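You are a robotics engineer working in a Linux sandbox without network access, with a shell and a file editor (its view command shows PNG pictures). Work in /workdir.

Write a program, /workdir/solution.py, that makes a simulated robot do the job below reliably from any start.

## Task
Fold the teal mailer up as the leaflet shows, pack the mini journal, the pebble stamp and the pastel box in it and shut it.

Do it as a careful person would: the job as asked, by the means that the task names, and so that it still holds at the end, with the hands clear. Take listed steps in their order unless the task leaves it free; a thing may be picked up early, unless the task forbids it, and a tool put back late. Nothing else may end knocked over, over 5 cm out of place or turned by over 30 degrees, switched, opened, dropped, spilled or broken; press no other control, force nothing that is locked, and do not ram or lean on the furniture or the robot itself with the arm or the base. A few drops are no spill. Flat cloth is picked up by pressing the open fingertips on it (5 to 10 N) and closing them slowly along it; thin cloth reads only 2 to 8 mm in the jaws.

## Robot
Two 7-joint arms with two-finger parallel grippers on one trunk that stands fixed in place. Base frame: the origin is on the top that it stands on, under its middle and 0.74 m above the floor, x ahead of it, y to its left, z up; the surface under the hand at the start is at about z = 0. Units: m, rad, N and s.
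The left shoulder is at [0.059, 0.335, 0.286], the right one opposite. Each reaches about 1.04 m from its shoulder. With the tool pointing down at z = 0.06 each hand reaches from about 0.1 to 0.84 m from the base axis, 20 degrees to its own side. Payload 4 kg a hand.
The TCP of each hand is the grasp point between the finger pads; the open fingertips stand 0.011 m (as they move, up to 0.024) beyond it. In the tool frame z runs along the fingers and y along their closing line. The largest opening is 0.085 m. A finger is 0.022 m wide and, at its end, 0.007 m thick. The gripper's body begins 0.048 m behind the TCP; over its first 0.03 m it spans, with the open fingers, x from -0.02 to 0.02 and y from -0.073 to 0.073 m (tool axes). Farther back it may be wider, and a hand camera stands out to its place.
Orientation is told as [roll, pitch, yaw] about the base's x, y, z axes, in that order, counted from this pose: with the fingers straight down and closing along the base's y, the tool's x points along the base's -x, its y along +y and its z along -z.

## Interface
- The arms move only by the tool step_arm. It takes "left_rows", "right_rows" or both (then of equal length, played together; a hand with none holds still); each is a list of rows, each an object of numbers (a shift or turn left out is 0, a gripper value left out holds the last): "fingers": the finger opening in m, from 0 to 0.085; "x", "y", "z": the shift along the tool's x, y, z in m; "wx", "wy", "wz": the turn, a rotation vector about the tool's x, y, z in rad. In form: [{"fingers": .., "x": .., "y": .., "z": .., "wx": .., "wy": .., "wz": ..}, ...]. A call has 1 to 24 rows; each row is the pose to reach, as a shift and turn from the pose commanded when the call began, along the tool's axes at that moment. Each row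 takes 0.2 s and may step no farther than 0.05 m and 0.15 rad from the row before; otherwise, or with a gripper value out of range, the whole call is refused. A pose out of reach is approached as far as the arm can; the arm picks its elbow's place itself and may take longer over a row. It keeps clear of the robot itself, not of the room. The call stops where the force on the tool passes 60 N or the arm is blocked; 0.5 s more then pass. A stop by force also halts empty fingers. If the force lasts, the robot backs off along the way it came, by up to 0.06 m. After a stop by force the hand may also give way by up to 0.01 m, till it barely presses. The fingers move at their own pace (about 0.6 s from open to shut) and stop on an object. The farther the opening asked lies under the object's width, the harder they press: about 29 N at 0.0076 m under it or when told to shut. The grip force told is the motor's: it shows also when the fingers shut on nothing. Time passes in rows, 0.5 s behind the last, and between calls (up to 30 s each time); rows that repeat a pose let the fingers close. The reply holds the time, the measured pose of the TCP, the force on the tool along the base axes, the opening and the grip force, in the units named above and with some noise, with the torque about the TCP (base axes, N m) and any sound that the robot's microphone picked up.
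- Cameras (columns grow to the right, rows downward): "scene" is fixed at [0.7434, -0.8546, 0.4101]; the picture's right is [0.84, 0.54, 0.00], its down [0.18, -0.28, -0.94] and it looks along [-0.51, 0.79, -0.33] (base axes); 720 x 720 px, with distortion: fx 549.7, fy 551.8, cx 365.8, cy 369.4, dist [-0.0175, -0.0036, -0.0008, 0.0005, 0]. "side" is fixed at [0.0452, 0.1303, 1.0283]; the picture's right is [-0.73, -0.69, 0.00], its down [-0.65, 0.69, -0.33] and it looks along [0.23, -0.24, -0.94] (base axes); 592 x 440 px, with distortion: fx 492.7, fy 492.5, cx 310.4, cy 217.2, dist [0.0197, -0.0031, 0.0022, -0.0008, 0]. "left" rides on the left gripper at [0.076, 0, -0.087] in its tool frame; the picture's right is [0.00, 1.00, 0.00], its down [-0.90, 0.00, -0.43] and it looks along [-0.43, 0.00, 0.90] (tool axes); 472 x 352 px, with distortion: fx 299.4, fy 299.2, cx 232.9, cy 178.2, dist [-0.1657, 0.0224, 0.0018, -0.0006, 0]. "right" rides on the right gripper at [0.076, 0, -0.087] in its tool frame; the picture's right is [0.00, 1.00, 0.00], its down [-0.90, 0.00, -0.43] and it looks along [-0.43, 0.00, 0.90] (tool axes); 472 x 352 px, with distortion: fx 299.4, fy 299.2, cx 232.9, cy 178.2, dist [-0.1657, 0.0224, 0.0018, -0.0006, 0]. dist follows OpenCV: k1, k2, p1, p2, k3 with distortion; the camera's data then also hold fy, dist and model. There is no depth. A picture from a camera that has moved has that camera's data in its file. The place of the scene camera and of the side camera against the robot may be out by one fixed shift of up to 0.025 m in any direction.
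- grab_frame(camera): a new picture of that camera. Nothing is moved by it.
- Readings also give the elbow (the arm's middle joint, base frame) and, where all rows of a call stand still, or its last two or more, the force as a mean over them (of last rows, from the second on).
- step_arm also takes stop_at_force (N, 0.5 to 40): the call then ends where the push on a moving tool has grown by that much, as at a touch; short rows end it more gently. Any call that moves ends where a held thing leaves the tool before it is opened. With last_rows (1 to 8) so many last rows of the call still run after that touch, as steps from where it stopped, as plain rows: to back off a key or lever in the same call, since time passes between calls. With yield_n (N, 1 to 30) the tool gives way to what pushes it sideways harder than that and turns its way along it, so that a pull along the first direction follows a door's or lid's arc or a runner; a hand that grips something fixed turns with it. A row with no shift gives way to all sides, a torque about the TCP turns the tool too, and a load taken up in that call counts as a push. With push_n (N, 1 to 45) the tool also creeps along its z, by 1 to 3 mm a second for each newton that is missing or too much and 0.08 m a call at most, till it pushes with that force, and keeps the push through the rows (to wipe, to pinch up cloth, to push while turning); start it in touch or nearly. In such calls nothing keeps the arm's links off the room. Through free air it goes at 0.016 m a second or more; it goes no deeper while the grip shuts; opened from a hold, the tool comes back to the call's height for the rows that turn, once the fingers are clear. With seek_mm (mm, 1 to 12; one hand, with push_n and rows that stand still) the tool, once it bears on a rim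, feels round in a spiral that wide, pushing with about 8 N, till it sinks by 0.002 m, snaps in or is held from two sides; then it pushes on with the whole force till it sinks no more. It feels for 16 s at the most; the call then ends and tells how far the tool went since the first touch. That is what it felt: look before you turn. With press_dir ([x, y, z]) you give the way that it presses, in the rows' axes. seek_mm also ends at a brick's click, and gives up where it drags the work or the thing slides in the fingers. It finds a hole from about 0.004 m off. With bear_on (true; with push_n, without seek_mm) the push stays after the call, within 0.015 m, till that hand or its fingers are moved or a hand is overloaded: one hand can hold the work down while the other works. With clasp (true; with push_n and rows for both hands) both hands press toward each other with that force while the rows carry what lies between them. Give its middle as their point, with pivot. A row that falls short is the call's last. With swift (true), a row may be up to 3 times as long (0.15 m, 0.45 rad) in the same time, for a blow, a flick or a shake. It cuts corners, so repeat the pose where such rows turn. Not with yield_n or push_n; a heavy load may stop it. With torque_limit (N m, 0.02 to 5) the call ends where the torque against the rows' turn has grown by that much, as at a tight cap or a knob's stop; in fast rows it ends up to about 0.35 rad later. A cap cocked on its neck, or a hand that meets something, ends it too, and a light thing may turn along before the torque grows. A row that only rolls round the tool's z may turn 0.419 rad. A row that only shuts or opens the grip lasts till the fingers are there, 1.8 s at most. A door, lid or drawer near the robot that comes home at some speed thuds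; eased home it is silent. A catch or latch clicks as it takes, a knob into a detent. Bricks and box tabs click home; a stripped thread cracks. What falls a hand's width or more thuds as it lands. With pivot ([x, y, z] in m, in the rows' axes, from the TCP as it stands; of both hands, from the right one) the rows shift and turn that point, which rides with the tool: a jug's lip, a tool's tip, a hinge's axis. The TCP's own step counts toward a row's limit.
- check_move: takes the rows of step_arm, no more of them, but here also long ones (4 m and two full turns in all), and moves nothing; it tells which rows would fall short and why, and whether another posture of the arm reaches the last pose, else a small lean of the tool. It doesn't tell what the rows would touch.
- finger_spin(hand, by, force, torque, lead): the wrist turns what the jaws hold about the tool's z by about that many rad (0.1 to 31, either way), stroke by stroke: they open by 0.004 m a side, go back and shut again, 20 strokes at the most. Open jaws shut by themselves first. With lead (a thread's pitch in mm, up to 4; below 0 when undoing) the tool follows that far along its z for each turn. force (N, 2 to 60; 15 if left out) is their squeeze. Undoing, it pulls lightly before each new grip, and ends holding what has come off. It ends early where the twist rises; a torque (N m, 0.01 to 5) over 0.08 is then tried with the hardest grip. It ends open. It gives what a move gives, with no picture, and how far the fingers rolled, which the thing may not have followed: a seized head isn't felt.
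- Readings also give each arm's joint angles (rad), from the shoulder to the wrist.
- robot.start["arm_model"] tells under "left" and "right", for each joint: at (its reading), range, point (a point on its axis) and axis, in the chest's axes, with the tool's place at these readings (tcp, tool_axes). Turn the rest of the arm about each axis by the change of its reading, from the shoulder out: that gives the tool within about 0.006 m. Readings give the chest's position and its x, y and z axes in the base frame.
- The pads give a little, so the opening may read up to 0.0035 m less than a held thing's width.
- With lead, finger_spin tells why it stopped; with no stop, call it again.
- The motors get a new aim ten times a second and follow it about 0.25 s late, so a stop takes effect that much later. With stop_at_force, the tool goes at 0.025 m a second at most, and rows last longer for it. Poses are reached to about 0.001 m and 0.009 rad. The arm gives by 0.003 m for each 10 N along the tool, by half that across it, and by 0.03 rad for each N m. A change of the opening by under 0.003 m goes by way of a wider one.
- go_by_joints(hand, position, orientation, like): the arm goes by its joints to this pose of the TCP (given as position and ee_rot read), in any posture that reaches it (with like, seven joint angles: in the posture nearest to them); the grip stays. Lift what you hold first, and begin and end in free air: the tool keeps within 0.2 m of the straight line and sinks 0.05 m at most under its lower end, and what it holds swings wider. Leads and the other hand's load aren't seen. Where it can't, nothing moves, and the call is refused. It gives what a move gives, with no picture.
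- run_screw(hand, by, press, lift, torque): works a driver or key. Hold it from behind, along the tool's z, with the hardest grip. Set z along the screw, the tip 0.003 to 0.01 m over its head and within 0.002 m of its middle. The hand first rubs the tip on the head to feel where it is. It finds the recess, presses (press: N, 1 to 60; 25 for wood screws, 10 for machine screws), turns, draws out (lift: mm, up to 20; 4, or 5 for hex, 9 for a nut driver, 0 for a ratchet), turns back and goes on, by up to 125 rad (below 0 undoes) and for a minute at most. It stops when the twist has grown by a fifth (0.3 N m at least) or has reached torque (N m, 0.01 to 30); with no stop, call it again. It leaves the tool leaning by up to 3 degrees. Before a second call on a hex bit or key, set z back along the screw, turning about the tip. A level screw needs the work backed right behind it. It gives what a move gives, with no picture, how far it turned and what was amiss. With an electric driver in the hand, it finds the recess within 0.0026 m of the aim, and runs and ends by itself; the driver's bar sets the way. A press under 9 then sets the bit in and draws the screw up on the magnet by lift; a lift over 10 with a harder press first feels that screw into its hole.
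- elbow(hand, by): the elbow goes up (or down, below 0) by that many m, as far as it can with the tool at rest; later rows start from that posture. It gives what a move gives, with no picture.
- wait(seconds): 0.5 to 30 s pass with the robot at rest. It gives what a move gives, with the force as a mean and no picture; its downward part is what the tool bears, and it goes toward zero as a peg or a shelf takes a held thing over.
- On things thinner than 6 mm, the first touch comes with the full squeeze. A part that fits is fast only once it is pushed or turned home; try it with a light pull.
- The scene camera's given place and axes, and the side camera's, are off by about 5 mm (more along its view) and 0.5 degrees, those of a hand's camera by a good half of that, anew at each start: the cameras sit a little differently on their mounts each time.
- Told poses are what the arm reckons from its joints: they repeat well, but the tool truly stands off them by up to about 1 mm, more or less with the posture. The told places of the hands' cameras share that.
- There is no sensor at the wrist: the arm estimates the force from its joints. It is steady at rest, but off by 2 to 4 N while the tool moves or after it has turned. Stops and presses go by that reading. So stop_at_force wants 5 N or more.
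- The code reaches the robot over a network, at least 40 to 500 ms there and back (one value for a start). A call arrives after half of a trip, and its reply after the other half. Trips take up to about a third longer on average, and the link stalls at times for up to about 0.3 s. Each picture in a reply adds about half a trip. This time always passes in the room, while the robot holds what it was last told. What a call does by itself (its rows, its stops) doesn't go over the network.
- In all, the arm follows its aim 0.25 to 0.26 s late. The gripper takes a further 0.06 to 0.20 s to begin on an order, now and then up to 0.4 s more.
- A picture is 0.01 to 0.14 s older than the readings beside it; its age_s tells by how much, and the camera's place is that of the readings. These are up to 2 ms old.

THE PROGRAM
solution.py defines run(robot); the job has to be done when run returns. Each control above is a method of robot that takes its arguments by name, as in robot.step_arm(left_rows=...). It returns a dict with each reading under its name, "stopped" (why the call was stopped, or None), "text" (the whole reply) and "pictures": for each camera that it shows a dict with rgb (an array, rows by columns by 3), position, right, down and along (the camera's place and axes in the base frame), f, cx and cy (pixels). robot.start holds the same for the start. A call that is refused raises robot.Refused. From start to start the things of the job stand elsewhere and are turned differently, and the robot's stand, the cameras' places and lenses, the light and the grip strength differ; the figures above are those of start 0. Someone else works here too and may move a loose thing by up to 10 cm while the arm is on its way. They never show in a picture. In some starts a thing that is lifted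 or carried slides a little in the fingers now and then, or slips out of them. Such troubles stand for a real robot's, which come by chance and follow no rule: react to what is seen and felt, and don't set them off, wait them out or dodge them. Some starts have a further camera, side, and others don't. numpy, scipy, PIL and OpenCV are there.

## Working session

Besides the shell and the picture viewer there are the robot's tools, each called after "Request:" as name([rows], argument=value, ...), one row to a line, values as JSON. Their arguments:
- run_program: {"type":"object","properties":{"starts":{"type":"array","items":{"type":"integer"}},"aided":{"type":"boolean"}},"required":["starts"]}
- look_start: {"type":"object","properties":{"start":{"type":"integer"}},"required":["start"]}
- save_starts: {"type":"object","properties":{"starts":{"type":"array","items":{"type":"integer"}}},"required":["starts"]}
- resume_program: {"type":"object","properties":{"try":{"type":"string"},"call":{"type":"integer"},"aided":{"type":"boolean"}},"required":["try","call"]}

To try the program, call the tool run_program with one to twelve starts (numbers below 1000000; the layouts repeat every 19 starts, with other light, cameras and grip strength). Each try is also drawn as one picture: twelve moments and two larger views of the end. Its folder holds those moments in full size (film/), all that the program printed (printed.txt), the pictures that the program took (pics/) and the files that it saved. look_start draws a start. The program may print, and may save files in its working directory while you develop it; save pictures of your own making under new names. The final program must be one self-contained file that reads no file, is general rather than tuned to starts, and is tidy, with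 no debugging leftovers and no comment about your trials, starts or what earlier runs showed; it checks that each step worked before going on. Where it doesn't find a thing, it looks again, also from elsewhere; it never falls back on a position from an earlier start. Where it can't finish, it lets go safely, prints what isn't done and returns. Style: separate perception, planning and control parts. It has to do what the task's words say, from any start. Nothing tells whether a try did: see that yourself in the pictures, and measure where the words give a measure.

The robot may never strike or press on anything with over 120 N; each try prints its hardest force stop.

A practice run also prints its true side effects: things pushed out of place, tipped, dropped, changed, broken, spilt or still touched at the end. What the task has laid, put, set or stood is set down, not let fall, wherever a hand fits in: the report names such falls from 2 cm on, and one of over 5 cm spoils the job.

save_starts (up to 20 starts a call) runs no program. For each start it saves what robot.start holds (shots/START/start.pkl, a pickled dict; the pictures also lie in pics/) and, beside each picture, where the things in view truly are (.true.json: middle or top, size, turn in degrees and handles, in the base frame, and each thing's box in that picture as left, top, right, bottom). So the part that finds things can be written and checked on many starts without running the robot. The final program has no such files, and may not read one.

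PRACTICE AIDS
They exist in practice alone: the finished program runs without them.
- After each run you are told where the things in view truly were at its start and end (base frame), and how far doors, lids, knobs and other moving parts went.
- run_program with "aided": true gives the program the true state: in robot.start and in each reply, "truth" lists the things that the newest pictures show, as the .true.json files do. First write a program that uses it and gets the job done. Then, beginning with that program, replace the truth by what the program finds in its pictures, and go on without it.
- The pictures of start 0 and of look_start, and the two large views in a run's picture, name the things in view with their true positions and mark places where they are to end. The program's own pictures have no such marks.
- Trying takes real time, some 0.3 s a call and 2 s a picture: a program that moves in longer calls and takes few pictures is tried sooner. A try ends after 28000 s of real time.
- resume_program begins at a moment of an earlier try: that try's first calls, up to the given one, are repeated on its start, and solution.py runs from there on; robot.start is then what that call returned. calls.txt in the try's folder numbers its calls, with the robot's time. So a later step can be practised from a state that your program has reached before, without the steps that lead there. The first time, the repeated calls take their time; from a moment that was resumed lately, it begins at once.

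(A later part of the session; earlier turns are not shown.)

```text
truly, at the start (base frame, m): teal mailer middle [0.246, -0.412, 0.002], turned -56.0 degrees; mini journal middle [0.622, -0.499, 0.015], turned 8.0 degrees; teal mailer inside top [0.25, -0.41, 0.003], turned -56.0 degrees; pebble stamp middle [0.631, -0.605, 0.016], turned -1.0 degrees; pastel box middle [0.634, -0.703, 0.015], turned 7.0 degrees; leaflet middle [0.648, -0.155, 0.133], turned -61.0 degrees; teal mailer right inner wall middle [0.358, -0.577, 0.002], turned to 0.0 degrees (shut 90.0, open 0.0); teal mailer right wall top middle [0.339, -0.549, 0.002], turned to 0.0 degrees (shut 90.0, open 0.0); teal mailer right outer wall middle [0.319, -0.52, 0.002], turned to -0.0 degrees (shut 90.0, open 0.0); teal mailer tuck flap middle [0.459, -0.267, 0.002], turned to -0.0 degrees (shut 90.0, open 0.0); teal mailer left lid wing middle [0.328, -0.223, 0.002], turned to 0.0 degrees (shut 90.0, open 0.0); teal mailer right back ear middle [0.385, -0.463, 0.002], turned to 0.0 degrees (shut 90.0, open 0.0); narrow walnut board middle [0.629, -0.595, 0.003], turned 4.0 degrees; teal mailer right front ear middle [0.242, -0.56, 0.002], turned to -0.0 degrees (shut 90.0, open 0.0); teal mailer right lid wing middle [0.453, -0.405, 0.002], turned to 0.0 degrees (shut 90.0, open 0.0); teal mailer lid middle [0.39, -0.314, 0.002], turned to -0.0 degrees (shut 90.0, open 0.0)
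truly, at the end (base frame, m): teal mailer middle [0.222, -0.394, 0.002], turned -110.0 degrees; mini journal middle [0.622, -0.499, 0.015], turned 8.0 degrees; teal mailer inside top [0.226, -0.396, 0.003], turned -110.0 degrees; pebble stamp middle [0.631, -0.605, 0.016], turned -1.0 degrees; pastel box middle [0.634, -0.703, 0.015], turned 7.0 degrees; teal mailer tuck flap middle [0.37, -0.447, 0.172], turned to 16.3 degrees (shut 90.0, open 0.0); teal mailer left lid wing middle [0.364, -0.328, 0.105], turned to 0.9 degrees (shut 90.0, open 0.0); teal mailer lid middle [0.327, -0.432, 0.104], turned to -20.3 degrees (shut 90.0, open 0.0); teal mailer left back ear middle [0.331, -0.307, 0.028], turned to -17.0 degrees (shut 90.0, open 0.0); teal mailer right lid wing middle [0.29, -0.536, 0.104], turned to 0.3 degrees (shut 90.0, open 0.0); teal mailer back wall middle [0.285, -0.417, 0.032], turned to 71.1 degrees (shut 90.0, open 0.0); teal mailer left outer wall middle [0.266, -0.272, 0.002], turned to 0.0 degrees (shut 90.0, open 0.0); teal mailer left wall top middle [0.278, -0.239, 0.002], turned to 0.0 degrees (shut 90.0, open 0.0); teal mailer left inner wall middle [0.289, -0.207, 0.002], turned to 0.0 degrees (shut 90.0, open 0.0); leaflet middle [0.648, -0.155, 0.133], turned -61.0 degrees; teal mailer left front ear middle [0.192, -0.256, 0.026], turned to 0.0 degrees (shut 90.0, open 0.0)
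truly, parts that move: teal mailer right inner wall turns from 90 (shut) to 0 (open) degrees: 0 at the start, 0 to 0 on the way, 0 at the end; teal mailer right wall top turns from 90 (shut) to 0 (open) degrees: 0 at the start, 0 to 0 on the way, 0 at the end; teal mailer right outer wall turns from 90 (shut) to 0 (open) degrees: -0 at the start, -0 to -0 on the way, -0 at the end; teal mailer tuck flap turns from 90 (shut) to 0 (open) degrees: -0 at the start, -11.3 to 90 on the way, 16.3 at the end; teal mailer left lid wing turns from 90 (shut) to 0 (open) degrees: 0 at the start, 0 to 1 on the way, 0.9 at the end; teal mailer right back ear turns from 90 (shut) to 0 (open) degrees: 0 at the start, -27.1 to 0.1 on the way, -17 at the end; teal mailer right front ear turns from 90 (shut) to 0 (open) degrees: -0 at the start, -0 to -0 on the way, 0 at the end; teal mailer right lid wing turns from 90 (shut) to 0 (open) degrees: 0 at the start, 0 to 0.3 on the way, 0.3 at the end

start 182: the program ran to its end; ended at 1312 s after 706 calls; force stops 0; side effects: none; picture: runs/022_start182/film.png
truly, at the start (base frame, m): teal mailer middle [0.381, 0.294, 0.002], turned 64.0 degrees; mini journal middle [0.183, 0.587, 0.015], turned -176.0 degrees; teal mailer inside top [0.377, 0.296, 0.003], turned 64.0 degrees; pebble stamp middle [0.181, 0.693, 0.016], turned 175.0 degrees; pastel box middle [0.185, 0.791, 0.015], turned -177.0 degrees; teal mailer left inner wall middle [0.292, 0.115, 0.002], turned to 0.0 degrees (shut 90.0, open 0.0); teal mailer left front ear middle [0.405, 0.148, 0.002], turned to -0.0 degrees (shut 90.0, open 0.0); teal mailer left wall top middle [0.307, 0.146, 0.002], turned to 0.0 degrees (shut 90.0, open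 0.0); teal mailer left outer wall middle [0.323, 0.177, 0.002], turned to -0.0 degrees (shut 90.0, open 0.0); narrow walnut board middle [0.183, 0.683, 0.003], turned 180.0 degrees; teal mailer left back ear middle [0.25, 0.225, 0.002], turned to 0.0 degrees (shut 90.0, open 0.0); teal mailer front wall middle [0.459, 0.255, 0.002], turned to 0.0 degrees (shut 90.0, open 0.0); teal mailer back wall middle [0.302, 0.333, 0.002], turned to -0.0 degrees (shut 90.0, open 0.0); teal mailer left lid wing middle [0.175, 0.273, 0.002], turned to 0.0 degrees (shut 90.0, open 0.0); teal mailer right front ear middle [0.512, 0.363, 0.002], turned to -0.0 degrees (shut 90.0, open 0.0); teal mailer lid middle [0.224, 0.371, 0.002], turned to -0.0 degrees (shut 90.0, open 0.0)
truly, at the end (base frame, m): teal mailer middle [0.421, 0.207, 0.002], turned 98.0 degrees; teal mailer right wall top middle [0.408, 0.301, 0.064], turned to 92.4 degrees (shut 90.0, open 0.0); teal mailer lid middle [0.421, 0.207, 0.062], turned to 91.2 degrees (shut 90.0, open 0.0); teal mailer right lid wing middle [0.408, 0.292, 0.039], turned to 93.4 degrees (shut 90.0, open 0.0); teal mailer right outer wall middle [0.407, 0.305, 0.033], turned to 89.6 degrees (shut 90.0, open 0.0); teal mailer right inner wall middle [0.408, 0.298, 0.033], turned to 87.0 degrees (shut 90.0, open 0.0); teal mailer front wall middle [0.478, 0.215, 0.033], turned to 89.1 degrees (shut 90.0, open 0.0); teal mailer tuck flap middle [0.475, 0.215, 0.032], turned to 88.4 degrees (shut 90.0, open 0.0); teal mailer back wall middle [0.366, 0.199, 0.033], turned to 91.2 degrees (shut 90.0, open 0.0); teal mailer left wall top middle [0.435, 0.113, 0.064], turned to 92.4 degrees (shut 90.0, open 0.0); teal mailer left lid wing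 middle [0.433, 0.12, 0.039], turned to 89.1 degrees (shut 90.0, open 0.0); teal mailer left outer wall middle [0.436, 0.11, 0.033], turned to 89.6 degrees (shut 90.0, open 0.0); yellow t-shirt middle [0.226, -0.58, 0.035], its own corners (two of the hem, then the upper outer ends) [[0.307, -0.585, 0.002], [0.231, -0.603, 0.001], [0.209, -0.482, 0.001], [0.287, -0.653, 0.003]], the middle of its top edge [0.134, -0.527, 0.002], 17% lying open
truly, parts that move: teal mailer left inner wall turns from 90 (shut) to 0 (open) degrees: 0 at the start, -0.1 to 109.6 on the way, 86.9 at the end; teal mailer left front ear turns from 90 (shut) to 0 (open) degrees: -0 at the start, -29.9 to 152.4 on the way, 89.5 at the end; teal mailer left wall top turns from 90 (shut) to 0 (open) degrees: 0 at the start, -2.1 to 94.9 on the way, 92.4 at the end; teal mailer left outer wall turns from 90 (shut) to 0 (open) degrees: -0 at the start, -0.1 to 90.7 on the way, 89.6 at the end; teal mailer left back ear turns from 90 (shut) to 0 (open) degrees: 0 at the start, -75.5 to 152.3 on the way, 89.5 at the end; teal mailer front wall turns from 90 (shut) to 0 (open) degrees: 0 at the start, 0 to 149.1 on the way, 89.1 at the end; teal mailer back wall turns from 90 (shut) to 0 (open) degrees: -0 at the start, -0.1 to 160.2 on the way, 91.2 at the end; teal mailer left lid wing turns from 90 (shut) to 0 (open) degrees: 0 at the start, 0 to 154 on the way, 89.1 at the end

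start 202: the program ran to its end; ended at 668 s after 301 calls; force stops 1, the hardest at 65 N; side effects: swap box on the floor; picture: runs/022_start202/film.png
truly, at the start (base frame, m): teal mailer middle [0.383, 0.375, 0.002], turned 61.0 degrees; mini journal middle [0.372, 0.629, 0.015], turned -116.0 degrees; teal mailer inside top [0.38, 0.377, 0.003], turned 61.0 degrees; pebble stamp middle [0.279, 0.68, 0.016], turned -125.0 degrees; pastel box middle [0.197, 0.733, 0.015], turned -117.0 degrees; teal mailer left inner wall middle [0.287, 0.201, 0.002], turned to 0.0 degrees (shut 90.0, open 0.0); narrow walnut board middle [0.289, 0.677, 0.003], turned -120.0 degrees; teal mailer left front ear middle [0.401, 0.229, 0.002], turned to -0.0 degrees (shut 90.0, open 0.0); teal mailer left wall top middle [0.304, 0.231, 0.002], turned to 0.0 degrees (shut 90.0, open 0.0); teal mailer left outer wall middle [0.32, 0.261, 0.002], turned to -0.0 degrees (shut 90.0, open 0.0); teal mailer right lid wing middle [0.283, 0.556, 0.002], turned to 0.0 degrees (shut 90.0, open 0.0); teal mailer left back ear middle [0.249, 0.312, 0.002], turned to 0.0 degrees (shut 90.0, open 0.0); teal mailer front wall middle [0.46, 0.333, 0.002], turned to 0.0 degrees (shut 90.0, open 0.0); teal mailer tuck flap middle [0.158, 0.499, 0.002], turned to -0.0 degrees (shut 90.0, open 0.0); teal mailer right back ear middle [0.365, 0.522, 0.002], turned to 0.0 degrees (shut 90.0, open 0.0); teal mailer lid middle [0.23, 0.459, 0.002], turned to -0.0 degrees (shut 90.0, open 0.0)
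truly, at the end (base frame, m): mini journal middle [0.372, 0.629, 0.015], turned -116.0 degrees; pebble stamp middle [0.279, 0.681, 0.016], turned -125.0 degrees; pastel box middle [0.196, 0.733, 0.015], turned -117.0 degrees; yellow t-shirt middle [0.226, -0.58, 0.035], its own corners (two of the hem, then the upper outer ends) [[0.307, -0.585, 0.002], [0.231, -0.603, 0.001], [0.209, -0.482, 0.001], [0.287, -0.653, 0.003]], the middle of its top edge [0.134, -0.527, 0.002], 17% lying open
truly, parts that move: teal mailer left inner wall turns from 90 (shut) to 0 (open) degrees: 0 at the start, -0.1 to 0 on the way, -0.1 at the end; teal mailer left front ear turns from 90 (shut) to 0 (open) degrees: -0 at the start, -0 to -0 on the way, -0 at the end; teal mailer left wall top turns from 90 (shut) to 0 (open) degrees: 0 at the start, -0.2 to 0 on the way, -0 at the end; teal mailer left outer wall turns from 90 (shut) to 0 (open) degrees: -0 at the start, -0 to 1.9 on the way, 0.1 at the end; teal mailer right lid wing turns from 90 (shut) to 0 (open) degrees: 0 at the start, -3.4 to 0.7 on the way, -1 at the end; teal mailer left back ear turns from 90 (shut) to 0 (open) degrees: 0 at the start, -16.9 to 0.2 on the way, -5 at the end; teal mailer front wall turns from 90 (shut) to 0 (open) degrees: 0 at the start, 0 to 90.1 on the way, 51.2 at the end; teal mailer tuck flap turns from 90 (shut) to 0 (open) degrees: -0 at the start, -39.4 to 47.6 on the way, -19.9 at the end

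start 222: the program ran to its end; ended at 1435 s after 702 calls; force stops 0; side effects: none; picture: runs/022_start222/film.png
truly, at the start (base frame, m): teal mailer middle [0.272, -0.194, 0.002], turned 63.0 degrees; mini journal middle [0.021, 0.157, 0.015], turned 108.0 degrees; teal mailer inside top [0.269, -0.192, 0.003], turned 63.0 degrees; pebble stamp middle [0.124, 0.185, 0.016], turned 99.0 degrees; pastel box middle [0.22, 0.206, 0.015], turned 107.0 degrees; teal mailer right front ear middle [0.404, -0.126, 0.002], turned to -0.0 degrees (shut 90.0, open 0.0); teal mailer front wall middle [0.351, -0.233, 0.002], turned to 0.0 degrees (shut 90.0, open 0.0); teal mailer right outer wall middle [0.331, -0.078, 0.002], turned to -0.0 degrees (shut 90.0, open 0.0); teal mailer right wall top middle [0.347, -0.047, 0.002], turned to 0.0 degrees (shut 90.0, open 0.0); teal mailer left front ear middle [0.295, -0.34, 0.002], turned to -0.0 degrees (shut 90.0, open 0.0); teal mailer right inner wall middle [0.362, -0.016, 0.002], turned to 0.0 degrees (shut 90.0, open 0.0); teal mailer left outer wall middle [0.214, -0.31, 0.002], turned to -0.0 degrees (shut 90.0, open 0.0); teal mailer right back ear middle [0.249, -0.048, 0.002], turned to 0.0 degrees (shut 90.0, open 0.0); teal mailer back wall middle [0.194, -0.154, 0.002], turned to -0.0 degrees (shut 90.0, open 0.0); teal mailer left wall top middle [0.198, -0.341, 0.002], turned to 0.0 degrees (shut 90.0, open 0.0); teal mailer left inner wall middle [0.182, -0.371, 0.002], turned to 0.0 degrees (shut 90.0, open 0.0)
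truly, at the end (base frame, m): teal mailer middle [0.376, -0.288, 0.002], turned 63.0 degrees; teal mailer lid middle [0.376, -0.288, 0.062], turned to 91.2 degrees (shut 90.0, open 0.0); teal mailer left wall top middle [0.332, -0.372, 0.064], turned to 91.5 degrees (shut 90.0, open 0.0); teal mailer right wall top middle [0.42, -0.203, 0.064], turned to 92.3 degrees (shut 90.0, open 0.0); teal mailer front wall middle [0.427, -0.314, 0.033], turned to 89.0 degrees (shut 90.0, open 0.0); teal mailer tuck flap middle [0.424, -0.313, 0.032], turned to 88.4 degrees (shut 90.0, open 0.0); teal mailer left inner wall middle [0.334, -0.369, 0.033], turned to 87.8 degrees (shut 90.0, open 0.0); teal mailer left outer wall middle [0.331, -0.375, 0.033], turned to 89.6 degrees (shut 90.0, open 0.0); teal mailer right lid wing middle [0.415, -0.211, 0.039], turned to 91.4 degrees (shut 90.0, open 0.0); teal mailer back wall middle [0.327, -0.262, 0.033], turned to 91.2 degrees (shut 90.0, open 0.0); teal mailer right inner wall middle [0.418, -0.207, 0.033], turned to 87.1 degrees (shut 90.0, open 0.0); teal mailer right outer wall middle [0.422, -0.201, 0.033], turned to 89.6 degrees (shut 90.0, open 0.0)
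truly, parts that move: teal mailer right front ear turns from 90 (shut) to 0 (open) degrees: -0 at the start, -74 to 158.5 on the way, 89.7 at the end; teal mailer front wall turns from 90 (shut) to 0 (open) degrees: 0 at the start, 0 to 161.3 on the way, 89 at the end; teal mailer right outer wall turns from 90 (shut) to 0 (open) degrees: -0 at the start, -0.2 to 90.6 on the way, 89.6 at the end; teal mailer right wall top turns from 90 (shut) to 0 (open) degrees: 0 at the start, -1.8 to 99.9 on the way, 92.3 at the end; teal mailer left front ear turns from 90 (shut) to 0 (open) degrees: -0 at the start, -74 to 157.5 on the way, 89.6 at the end; teal mailer right inner wall turns from 90 (shut) to 0 (open) degrees: 0 at the start, -0.1 to 109.2 on the way, 87.1 at the end; teal mailer left outer wall turns from 90 (shut) to 0 (open) degrees: -0 at the start, -0.2 to 90.5 on the way, 89.6 at the end; teal mailer right back ear turns from 90 (shut) to 0 (open) degrees: 0 at the start, -75.6 to 149.8 on the way, 89.5 at the end

start 244: the program ran to its end; ended at 1111 s after 546 calls; force stops 0; side effects: none; picture: runs/022_start244/film.png
truly, at the start (base frame, m): teal mailer middle [0.269, -0.389, 0.002], turned -31.0 degrees; mini journal middle [0.65, -0.439, 0.015], turned -7.0 degrees; teal mailer inside top [0.271, -0.386, 0.003], turned -31.0 degrees; pebble stamp middle [0.632, -0.543, 0.016], turned -16.0 degrees; pastel box middle [0.61, -0.639, 0.015], turned -8.0 degrees; teal mailer right wall top middle [0.411, -0.473, 0.002], turned to 0.0 degrees (shut 90.0, open 0.0); teal mailer right inner wall middle [0.44, -0.491, 0.002], turned to 0.0 degrees (shut 90.0, open 0.0); teal mailer right outer wall middle [0.381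, -0.456, 0.002], turned to -0.0 degrees (shut 90.0, open 0.0); teal mailer right front ear middle [0.328, -0.525, 0.002], turned to -0.0 degrees (shut 90.0, open 0.0); teal mailer tuck flap middle [0.401, -0.168, 0.002], turned to -0.0 degrees (shut 90.0, open 0.0); teal mailer right back ear middle [0.417, -0.376, 0.002], turned to 0.0 degrees (shut 90.0, open 0.0); teal mailer left lid wing middle [0.264, -0.182, 0.002], turned to 0.0 degrees (shut 90.0, open 0.0); teal mailer lid middle [0.359, -0.239, 0.002], turned to -0.0 degrees (shut 90.0, open 0.0); teal mailer front wall middle [0.224, -0.464, 0.002], turned to 0.0 degrees (shut 90.0, open 0.0); leaflet middle [0.663, -0.104, 0.133], turned -39.0 degrees; teal mailer right lid wing middle [0.454, -0.295, 0.002], turned to 0.0 degrees (shut 90.0, open 0.0)
truly, at the end (base frame, m): teal mailer middle [0.363, -0.305, 0.002], turned -58.0 degrees; mini journal middle [0.65, -0.439, 0.015], turned -7.0 degrees; teal mailer inside top [0.367, -0.303, 0.003], turned -58.0 degrees; pebble stamp middle [0.632, -0.543, 0.016], turned -16.0 degrees; pastel box middle [0.61, -0.639, 0.015], turned -8.0 degrees; teal mailer tuck flap middle [0.485, -0.228, 0.173], turned to 16.2 degrees (shut 90.0, open 0.0); teal mailer lid middle [0.445, -0.253, 0.106], turned to -36.8 degrees (shut 90.0, open 0.0); teal mailer right lid wing middle [0.504, -0.347, 0.106], turned to 0.1 degrees (shut 90.0, open 0.0); teal mailer left lid wing middle [0.386, -0.16, 0.107], turned to 0.7 degrees (shut 90.0, open 0.0); teal mailer left inner wall middle [0.307, -0.216, 0.069], turned to 66.3 degrees (shut 90.0, open 0.0); teal mailer right back ear middle [0.443, -0.368, 0.033], turned to 88.5 degrees (shut 90.0, open 0.0); teal mailer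 back wall middle [0.413, -0.274, 0.033], turned to 86.2 degrees (shut 90.0, open 0.0); teal mailer right front ear middle [0.386, -0.403, 0.033], turned to 90.9 degrees (shut 90.0, open 0.0); teal mailer front wall middle [0.314, -0.336, 0.033], turned to 85.9 degrees (shut 90.0, open 0.0); teal mailer left wall top middle [0.291, -0.191, 0.056], turned to 42.2 degrees (shut 90.0, open 0.0); teal mailer left back ear middle [0.34, -0.206, 0.033], turned to 86.7 degrees (shut 90.0, open 0.0)
truly, parts that move: teal mailer right wall top turns from 90 (shut) to 0 (open) degrees: 0 at the start, 0 to 2.1 on the way, 0.7 at the end; teal mailer right inner wall turns from 90 (shut) to 0 (open) degrees: 0 at the start, 0 to 0 on the way, -0 at the end; teal mailer right outer wall turns from 90 (shut) to 0 (open) degrees: -0 at the start, -0.2 to 1 on the way, 0.1 at the end; teal mailer right front ear turns from 90 (shut) to 0 (open) degrees: -0 at the start, -34.4 to 154.6 on the way, 90.9 at the end; teal mailer tuck flap turns from 90 (shut) to 0 (open) degrees: -0 at the start, -9.6 to 47.7 on the way, 16.2 at the end; teal mailer right back ear turns from 90 (shut) to 0 (open) degrees: 0 at the start, -73.3 to 150.8 on the way, 88.5 at the end; teal mailer left lid wing turns from 90 (shut) to 0 (open) degrees: 0 at the start, 0 to 1.1 on the way, 0.7 at the end; teal mailer lid turns from 90 (shut) to 0 (open) degrees: -0 at the start, -67.7 to 6.4 on the way, -36.8 at the end

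start 265: the program ran to its end; ended at 1363 s after 802 calls; force stops 2, the hardest at 87 N; side effects: swap stamp was dropped, not set down; pebble stamp was let fall 7 cm into its place; picture: runs/022_start265/film.png
truly, at the start (base frame, m): teal mailer middle [0.254, -0.146, 0.002], turned 119.0 degrees; mini journal middle [0.113, 0.161, 0.015], turned 76.0 degrees; teal mailer inside top [0.25, -0.148, 0.003], turned 119.0 degrees; pebble stamp middle [0.214, 0.13, 0.016], turned 67.0 degrees; pastel box middle [0.306, 0.096, 0.015], turned 75.0 degrees; teal mailer left front ear middle [0.388, -0.209, 0.002], turned to -0.0 degrees (shut 90.0, open 0.0); teal mailer left inner wall middle [0.351, -0.32, 0.002], turned to 0.0 degrees (shut 90.0, open 0.0); teal mailer left wall top middle [0.334, -0.29, 0.002], turned to 0.0 degrees (shut 90.0, open 0.0); teal mailer left outer wall middle [0.317, -0.26, 0.002], turned to -0.0 degrees (shut 90.0, open 0.0); teal mailer right front ear middle [0.271, 0.001, 0.002], turned to -0.0 degrees (shut 90.0, open 0.0); narrow walnut board middle [0.204, 0.131, 0.003], turned 72.0 degrees; teal mailer front wall middle [0.331, -0.104, 0.002], turned to 0.0 degrees (shut 90.0, open 0.0); teal mailer left back ear middle [0.237, -0.293, 0.002], turned to 0.0 degrees (shut 90.0, open 0.0); teal mailer right wall top middle [0.174, -0.002, 0.002], turned to 0.0 degrees (shut 90.0, open 0.0); teal mailer right inner wall middle [0.157, 0.028, 0.002], turned to 0.0 degrees (shut 90.0, open 0.0); teal mailer right outer wall middle [0.191, -0.033, 0.002], turned to -0.0 degrees (shut 90.0, open 0.0)
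truly, at the end (base frame, m): teal mailer middle [0.269, -0.457, 0.002], turned -6.0 degrees; mini journal middle [0.326, -0.448, 0.012], turned -6.0 degrees; teal mailer inside top [0.269, -0.453, 0.003], turned -6.0 degrees; pebble stamp middle [0.257, -0.363, 0.01], turned -3.0 degrees; pastel box middle [0.306, 0.096, 0.015], turned 75.0 degrees; teal mailer tuck flap middle [0.28, -0.36, 0.188], turned to 46.9 degrees (shut 90.0, open 0.0); teal mailer right lid wing middle [0.362, -0.406, 0.124], turned to 90.9 degrees (shut 90.0, open 0.0); teal mailer lid middle [0.278, -0.376, 0.113], turned to -29.3 degrees (shut 90.0, open 0.0); teal mailer right wall top middle [0.363, -0.467, 0.064], turned to 91.5 degrees (shut 90.0, open 0.0); teal mailer left lid wing middle [0.185, -0.386, 0.124], turned to 80.0 degrees (shut 90.0, open 0.0); teal mailer right back ear middle [0.367, -0.437, 0.031], turned to 89.5 degrees (shut 90.0, open 0.0); teal mailer right outer wall middle [0.367, -0.468, 0.033], turned to 89.6 degrees (shut 90.0, open 0.0); teal mailer right inner wall middle [0.36, -0.467, 0.033], turned to 87.8 degrees (shut 90.0, open 0.0); teal mailer back wall middle [0.275, -0.401, 0.033], turned to 91.2 degrees (shut 90.0, open 0.0); teal mailer left wall top middle [0.174, -0.446, 0.064], turned to 93.1 degrees (shut 90.0, open 0.0); teal mailer front wall middle [0.263, -0.513, 0.033], turned to 89.8 degrees (shut 90.0, open 0.0)
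truly, parts that move: teal mailer left front ear turns from 90 (shut) to 0 (open) degrees: -0 at the start, -74.6 to 153.1 on the way, 89.5 at the end; teal mailer left inner wall turns from 90 (shut) to 0 (open) degrees: 0 at the start, -0.1 to 109.4 on the way, 86.3 at the end; teal mailer left wall top turns from 90 (shut) to 0 (open) degrees: 0 at the start, -3 to 98.1 on the way, 93.1 at the end; teal mailer left outer wall turns from 90 (shut) to 0 (open) degrees: -0 at the start, -0.2 to 90.4 on the way, 89.6 at the end; teal mailer right front ear turns from 90 (shut) to 0 (open) degrees: -0 at the start, -74.6 to 155.7 on the way, 89.5 at the end; teal mailer front wall turns from 90 (shut) to 0 (open) degrees: 0 at the start, 0 to 161.5 on the way, 89.8 at the end; teal mailer left back ear turns from 90 (shut) to 0 (open) degrees: 0 at the start, -75.4 to 151.2 on the way, 89.5 at the end; teal mailer right wall top turns from 90 (shut) to 0 (open) degrees: 0 at the start, 0 to 100.2 on the way, 91.5 at the end
```

```bash
cd /workdir && python3 dev/lg2.py runs/022_start141 runs/022_start202 runs/022_start162 runs/022_start121 | cut -c1-620
```

```text
== runs/022_start141
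calibrate True 6 [-0.7 -0.6 -0.1]  f:journal 0.87 [0.2 -0. -0.5] f:stamp 0.87 [1.3 0.8 -0.5] f:pastel 0.80 [0.1 1.3 -1. ] f:board 0.61 [2.2 1.2 -1. ] calibrate True 12 [-1.2 -1.5 0.2]  f:journal 0.76 [-1.7 -1.3 -0.5] f:stamp 0.89 [0.7 -0.7 -0.5] f:pastel 0.73 [0.5 -0. -1. ] f:board 0.65 [-1.2 -0.2 -1. ] m28r lever13 m-24l lever94 
#prise front wall c45 m28r lever13 BOX 388 -190 24.6 H23/11 .in[10 1 3] w0 .lift[8 0 6] w0 front=51 VT51 
#prise tuck flap c67 m-25l lever94 SLIDE from [0.387 -0.193 0.44 ] BOX 373 -224 -3.3 SLID to [0.372 -0.226 -0.054] t222 m19l lever6 <0.03 0.3 -2.1 0.1 > H35/11 <0.03 -0.3 -2.3 0.1 > .in[-13 -1 3] w0 .lift[-12 0 4] w0 tuck=53 VT58 
#raise back wall c101 m29l H30/11 back=44 tuck=21 VT47 
#crease back wall c122 m29l <0.04 -0.9 -2.2 0.1 > H27/11 <0.05 -0.5 -2.5 -0.1 > .[0 0 0] w0 stopped in row 8 (right hand): FORCE 60 N Attempt 1 failed: stopped in row 8 (right hand): FORCE 60 N 
#crease back wall c139 <0.06 -0.4 -2.3 0.1 back:59/38 tuck:42/21> back=38 BOX 388 -228 -4.8 L L VF36 m29l <0.04 -0.7 -2.2 0.1 > H28/11 <0.06 -0.3 -2.4 -0.2 > .[0 0 0] w0 stopped in row 10 (right hand): FORCE 60 N Attempt 2 failed: stopped in row 10 (right hand): FORCE 60 N 
#crease back wall c172 <0.06 0.3 -2.3 0.1 > BOX 414 -236 -7.9 L L <0.03 -0.4 -2.1 0.2 > back=40 VF41 m29l <0.04 -0.6 -2.5 0.1 > H26/11 <0.07 0. -2.5 0.2 > .[0 0 0] w0 stopped in row 22 (left hand): FORCE 66 N Attempt 3 failed: stopped in row 22 (left hand): FORCE 66 N 
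#crease back wall c205 <0.07 -0.8 -2.4 -0.1 back:77/26 rbe:-53/1 lid:-24/73 lbe:-38/0 tuck:21/-14> front=49 back=26 lid=73 tuck=-14 BOX 498 -248 2.1 L L <0.06 -1. -2. -0.1 back:121/26 rbe:-42/1 lid:-71/73 lbe:-37/0 tuck:36/-14> VT121 MISMATCH 
#crease front wall c221 m30r <0.05 -0.1 -1.4 0.  back:118/26 rbe:-44/1 lid:-68/73 tuck:43/-14> H18/11 <0.05 -1. -0.9 0.3 back:118/26 rbe:-44/1 lid:-68/73 tuck:43/-14> rwt=2 <0.05 -0.2 -1.2 0.3 back:117/26 rbe:-44/1 lid:-68/73 tuck:42/-14> front=90 rfe=-23 lfe=-23 BOX 497 -250 0.9 VT90 
#fold right front ear c243 m30l <0.07 0.1 -2.1 0.2 back:105/26 lid:-76/73 lbe:-41/0 tuck:31/-14> H24/11 <0.07 -0.2 -1.9 0.  back:102/26 lid:-78/73 lbe:-39/0> <0.10 0.3 -1.1 0.2 rbe:-31/1 lid:-78/73 tuck:17/-14> front=86 rfe=90 BOX 499 -250 1.3 VT88 
#fold right back ear c263 m30l < BAD0.14 0.2 -1.3 0.4 back:103/26 rbe:-31/1 lid:-78/73 lbe:-40/0 tuck:17/-14> < BAD0.14 0.2 -1.3 0.4 back:103/26 rbe:-31/1 lid:-78/73 lbe:-40/0 tuck:17/-14> L <0.12 -0.4 -2. 0.1 back:104/26 rbe:-29/1 lid:-79/73 lbe:-40/0 tuck:48/-14> H23/11 <0.12 -0.2 -2.2 0.1 back:102/26 rbe:-31/1 lid:-78/73 lbe:-39/0> <0.10 0.2 -0.4 -0.2 rbe:-41/20 lid:-76/72 tuck:17/-14> rbe=20 lid=72 L L < BAD0.21 0.1 -0.5 -0.1 back:102/25 rbe:-41/20 lid:-76/72 tuck:17/-14> VF-41 Attempt 1 failed: couldn't fold the right back ear 
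#fold right back ear c303 m30l < BAD0.15 0.1 -0.3 0.1 back:102/25 rbe:-41/20 lid:-76/72 lbe:-38/0 tuck:17/-14> < BAD0.15 0.1 -0.3 0.1 back:102/25 rbe:-41/20 lid:-76/72 lbe:-38/0 tuck:17/-14> L <0.12 -0.1 -2.3 -0.1 back:102/25 rbe:-38/20 lid:-78/72 lbe:-38/0 tuck:45/-14> H25/11 <0.11 -0.2 -1.9 -0.3 back:102/25 rbe:-41/20 lid:-77/72 lbe:-38/0> <0.09 0.1 -0.9 0.2 rbe:-42/20 lid:-77/72 tuck:20/-14> BOX 502 -250 1.3 L L < BAD0.20 -0. -0.7 0.  back:103/25 rbe:-42/20 lid:-77/72 tuck:20/-14> VF-42 Attempt 2 failed: couldn't fold the right back ear 
#fold right back ear c346 m30l <0.10 -0.1 -2.1 -0.  back:102/25 rbe:-41/20 lid:-78/72 lbe:-39/0 tuck:45/-14> H22/11 < BAD0.68 -3.9 -1.7 0.2 back:102/14 rbe:-41/20 lid:-78/62 lbe:-39/0> back=14 lid=62 BOX 506 -251 1.4 tilt38 <0.08 0.1 -2. -0.2 back:92/0 rbe:-82/79 lid:-60/56> row=10 rwt=0 back=0 rbe=79 lid=56 BOX 512 -266 2.6 L L <0.10 -0.7 -2.3 0.3 back:93/0 rbe:-80/79 lid:-62/56 tuck:57/-16> tuck=-16 VF-80 MISMATCH Attempt 3 failed: couldn't fold the right back ear 
#fold right back ear c378 m30l <0.11 -0.1 -2.7 -0.1 back:91/0 rbe:-61/79 lbe:-40/0> H4/2 < BAD1.33 -2.5 -2.7 1.6 back:91/-6 rbe:-61/78 lid:-60/56 lbe:-40/0> back=-6 BOX 515 -266 1.0 tilt59 < BAD9.71 -114.8 63.4 7.9 back:91/-6 rbe:-61/79 lid:-60/55 lbe:-40/0 tuck:35/-18> tuck=-18 BOX 621 -343 -5.4 tilt6 L < BAD15.69 -114.8 63.4 7.9 back:91/-6 rbe:-61/79 lid:-60/55 lbe:-40/0 tuck:35/-18> L < BAD58.72 -114.8 63.4 7.9 back:91/-6 rbe:-61/79 lid:-60/55 lbe:-40/0 tuck:35/-18> L < BAD96.00 -114.8 63.4 7.9 back:91/-6 rbe:-61/79 lid:-60/55 lbe:-40/0 tuck:35/-18> L Attempt 4 failed: the mailer doesn't show as it should 
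#fold right back ear c420 m30l < BAD136771190.98 -114.8 63.4 7.9 > < BAD136773126.57 -114.8 63.4 7.9 > L < BAD58.97 -114.8 63.4 7.9 > L < BAD66.99 -114.8 63.4 7.9 > L < BAD503.91 -114.8 63.4 7.9 > L Attempt 5 failed: the mailer doesn't show as it should Stopped (too many failed attempts). Not done: fold it up, pack it, shut it. 
#end c456 
== runs/022_start202
calibrate True 6 [0.9 1.6 -0.2]  f:journal 0.89 [-1.2 2.5 0.5] f:stamp 0.89 [-1.8 1.4 -1. ] f:pastel 0.88 [-0.9 0.6 0. ] f:board 0.61 [-1.3 -8.6 0. ] calibrate True 12 [-0.7 0.5 -0.3]  f:journal 0.89 [-1.1 0.9 0.5] f:stamp 0.87 [-1.3 -0.2 -1. ] f:pastel 0.89 [-0.7 -1.1 0. ] f:board 0.56 [-1.1 -7.5 0. ] m27r lever10 m28l lever13 
#prise front wall c42 m27r lever10 BOX 383 375 -28.7 H38/11 .in[14 0 2] w0 .lift[13 0 4] w0 front=53 VT54 
#prise tuck flap c64 m28l lever13 H11/11 BOX 384 379 -28.7 .in[-6 0 2] w0 .lift[-6 -1 2] w0 tuck=47 BOX 391 380 -26.3 VT45 
#raise back wall c84 m29l H16/12 BOX 391 382 -26.3 tuck=19 back=45 VT46 
#crease back wall c106 m-62r SLIDE from [0.39 0.384 -0.46 ] back=43 BOX 382 212 10.2 SLID to [0.382 0.213 0.175] t271 m30r H33/11 .[0 0 0] w0 stopped in row 21 (right hand): FORCE 65 N Attempt 1 failed: stopped in row 21 (right hand): FORCE 65 N 
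#crease back wall c139 <0.08 0.7 -1.6 -0.  lbe:-31/0 tuck:48/-20 lid:14/73 back:64/26> front=52 tuck=-20 lid=73 back=26 BOX 462 230 21.0 L L <0.07 0.4 -0.2 -0.1 lbe:-20/0 tuck:42/-20 lid:29/73 back:52/26> VF52 m30r <0.09 0.6 -1.4 -0.1 tuck:62/-20 lid:14/73 back:57/26> H29/11 <0.07 0.1 -2.8 0.1 lid:4/73 back:80/27> BOX 466 230 20.1 tilt21 lbe=-5 lid=-6 back=76 BOX 489 236 10.5 L L rbe=-5 VF75 Attempt 2 failed: couldn't crease the back wall 
#crease back wall c187 m30r H14/4 <0.08 -0.1 2.4 -0.8 front:26/51> BOX 492 236 10.2 tilt25 back=70 BOX 516 238 10.0 L L VF70 Attempt 3 failed: couldn't crease the back wall 
#crease back wall c220 m30r H6/0 <0.05 1.6 -2.6 -0.  > tilt16 .[-1 0 1] w0 heard: thud, thud < BAD38.31 1.6 -2.6 -0.  > tilt46 L < BAD96.48 1.6 -2.6 -0.  > tilt46 L < BAD117.07 1.6 -2.6 -0.  > tilt46 L < BAD400003105.95 1.6 -2.6 -0.  > tilt46 L Attempt 4 failed: the mailer doesn't show as it should 
#crease back wall c264 m30r < BAD38.11 1.6 -2.6 -0.  > tilt46 < BAD38.06 1.6 -2.6 -0.  > tilt46 L < BAD95.46 1.6 -2.6 -0.  > tilt46 L < BAD115.67 1.6 -2.6 -0.  > tilt46 L < BAD399795989.00 1.6 -2.6 -0.  > tilt46 L Attempt 5 failed: the mailer doesn't show as it should Stopped (too many failed attempts). Not done: fold it up, pack it, shut it. 
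#end c300 tilt46 min -75 410 z6 yaw-36 tilt0; peb -158 477 z6 yaw-45 tilt0; pas -230 542 z6 yaw-37 tilt0
== runs/022_start162
calibrate False 6 [-94.5 -61.8 -124. ]  f:journal 0.85 [11.9 -12.4 -0.5] f:stamp 0.84 [2.5 -0.6 -0.5] f:pastel 0.75 [2.6 -0.1 0.5] f:board 0.54 [11.5 -6. -1. ] calibrate True 12 [-0.8 -1.1 0.1]  f:journal 0.65 None f:stamp 0.87 [2.2 2.3 -0.5] f:pastel 0.84 [1.8 1.8 2. ] f:board 0.61 [2.7 1.1 0.5] m-7r lever16 m29l lever5 
#prise tuck flap c44 m29l lever5 BOX 246 -412 -145.8 H30/11 .in[-12 0 3] w0 .lift[-12 1 4] w0 tuck=53 VT52 
#prise front wall c66 m-7r lever16 SLIDE from [0.247 -0.411 -2.542] BOX 275 -418 147.2 SLID to [0.276 -0.417 -3.712] t210 m28l lever11 H34/11 .in[11 1 2] w0 .lift[10 2 4] w0 front=54 VT54 
#raise back wall c102 m30r H17/11 BOX 277 -421 147.7 tuck=19 back=48 VT49 
#crease back wall c124 m19r H15/11 BOX 279 -424 148.8 .[0 0 0] w0 stopped in row 22 (right hand): FORCE 60 N Attempt 1 failed: stopped in row 22 (right hand): FORCE 60 N 
#crease back wall c142 tuck=16 rbe=-17 lid=-19 back=103 lbe=-17 BOX 264 -416 152.2 VT104 
#crease front wall c146 m16l back=71 BOX 222 -394 160.4 Attempt 1 failed: the mailer isn't where it was 
#crease front wall c157 m-1000N SLIDE from [0.222 -0.394 -3.484] .[0 0 0] w0 left hand out of reach, approached as far as the arm can: row 1 (row 1: the arm would meet the other arm; short by 0.004 m and 0.0 rad) Attempt 2 failed: out of the left hand's reach 
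#crease front wall c161 m-1000N SLIDE from [0.222 -0.394 -3.484] .[0 0 0] w0 left hand out of reach, approached as far as the arm can: row 1 (row 1: the arm would meet the other arm; short by 0.004 m and 0.0 rad) Attempt 3 failed: out of the left hand's reach 
#crease front wall c165 m-1000N SLIDE from [0.222 -0.394 -3.484] .[0 0 0] w0 left hand out of reach, approached as far as the arm can: row 1 (row 1: the arm would meet the other arm; short by 0.004 m and 0.0 rad) Attempt 4 failed: out of the left hand's reach 
#crease front wall c169 m-1000N SLIDE from [0.222 -0.394 -3.484] .[0 0 0] w0 left hand out of reach, approached as far as the arm can: row 1 (row 1: the arm would meet the other arm; short by 0.004 m and 0.0 rad) Attempt 5 failed: out of the left hand's reach Stopped (too many failed attempts). Not done: fold it up, pack it, shut it. 
#end c177 min -412 -34 z6 yaw-63; peb -456 63 z6 yaw-72
== runs/022_start121
calibrate True 6 [2. 0.4 -0.4]  f:journal 0.87 [-3. 1.5 0. ] f:stamp 0.87 [-2.2 -0.1 0. ] f:pastel 0.90 [-2.3 0.2 1. ] f:board 0.63 [0.674 -0.485 4.843] calibrate True 12 [0.6 -0.8 0. ]  f:journal 0.70 [2. 3.3 1.5] f:stamp 0.54 None f:pastel 0.86 [0.5 1. 1. ] f:board 0.57 [-14. -0.3 1. ] m27r lever16 m29l lever6 
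#prise front wall c41 m27r lever16 BOX 256 -434 -117.1 H13/11 BOX 256 -437 -117.2 .in[7 2 2] w0 .lift[7 1 3] w0 front=50 BOX 259 -430 -117.0 VT52 
#prise tuck flap c64 m29l lever6 H36/11 .in[-13 1 3] w0 .lift[-13 1 4] w0 tuck=53 VT52 
#raise back wall c85 m-8l SLIDE from [0.258 -0.431 -2.042] BOX 308 -346 -121.2 SLID to [0.307 -0.345 -2.115] t220 m29l H34/11 back=45 tuck=20 VT47 
#crease back wall c119 m13l H38/11 .[0 0 0] w0 stopped in row 10 (right hand): FORCE 60 N Attempt 1 failed: stopped in row 10 (right hand): FORCE 60 N 
#crease back wall c136 back=38 BOX 303 -369 -118.2 L L VF38 m21l H34/11 .[0 0 0] w0 stopped in row 9 (right hand): FORCE 60 N Attempt 2 failed: stopped in row 9 (right hand): FORCE 60 N 
#crease back wall c168 <0.08 0.5 -0.7 0.1 rbe:-20/0 back:55/36 lid:19/0> back=36 BOX 298 -388 -114.7 L L VF37 m28l H35/11 .[0 0 0] w0 stopped in row 9 (right hand): FORCE 60 N Attempt 3 failed: stopped in row 9 (right hand): FORCE 60 N 
#crease back wall c201 <0.08 0.3 0.1 0.2 rbe:-30/0 back:62/36> front=48 BOX 292 -411 -111.2 L L VF37 m28l H35/11 .[0 0 0] w0 stopped in row 10 (right hand): FORCE 60 N Attempt 4 failed: stopped in row 10 (right hand): FORCE 60 N 
#crease back wall c234 BOX 291 -438 -107.9 L L VF39 m29l H31/11 .[0 0 0] w0 stopped in row 10 (right hand): FORCE 60 N Attempt 5 failed: stopped in row 10 (right hand): FORCE 60 N Stopped (too many failed attempts). Not done: fold it up, pack it, shut it. 
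#end c270 BOX 290 -466 -104.8 min -36 298 z6 yaw-59 tilt0; peb -84 392 z6 yaw-69 tilt0; pas -124 482 z6 yaw-61 tilt0
```

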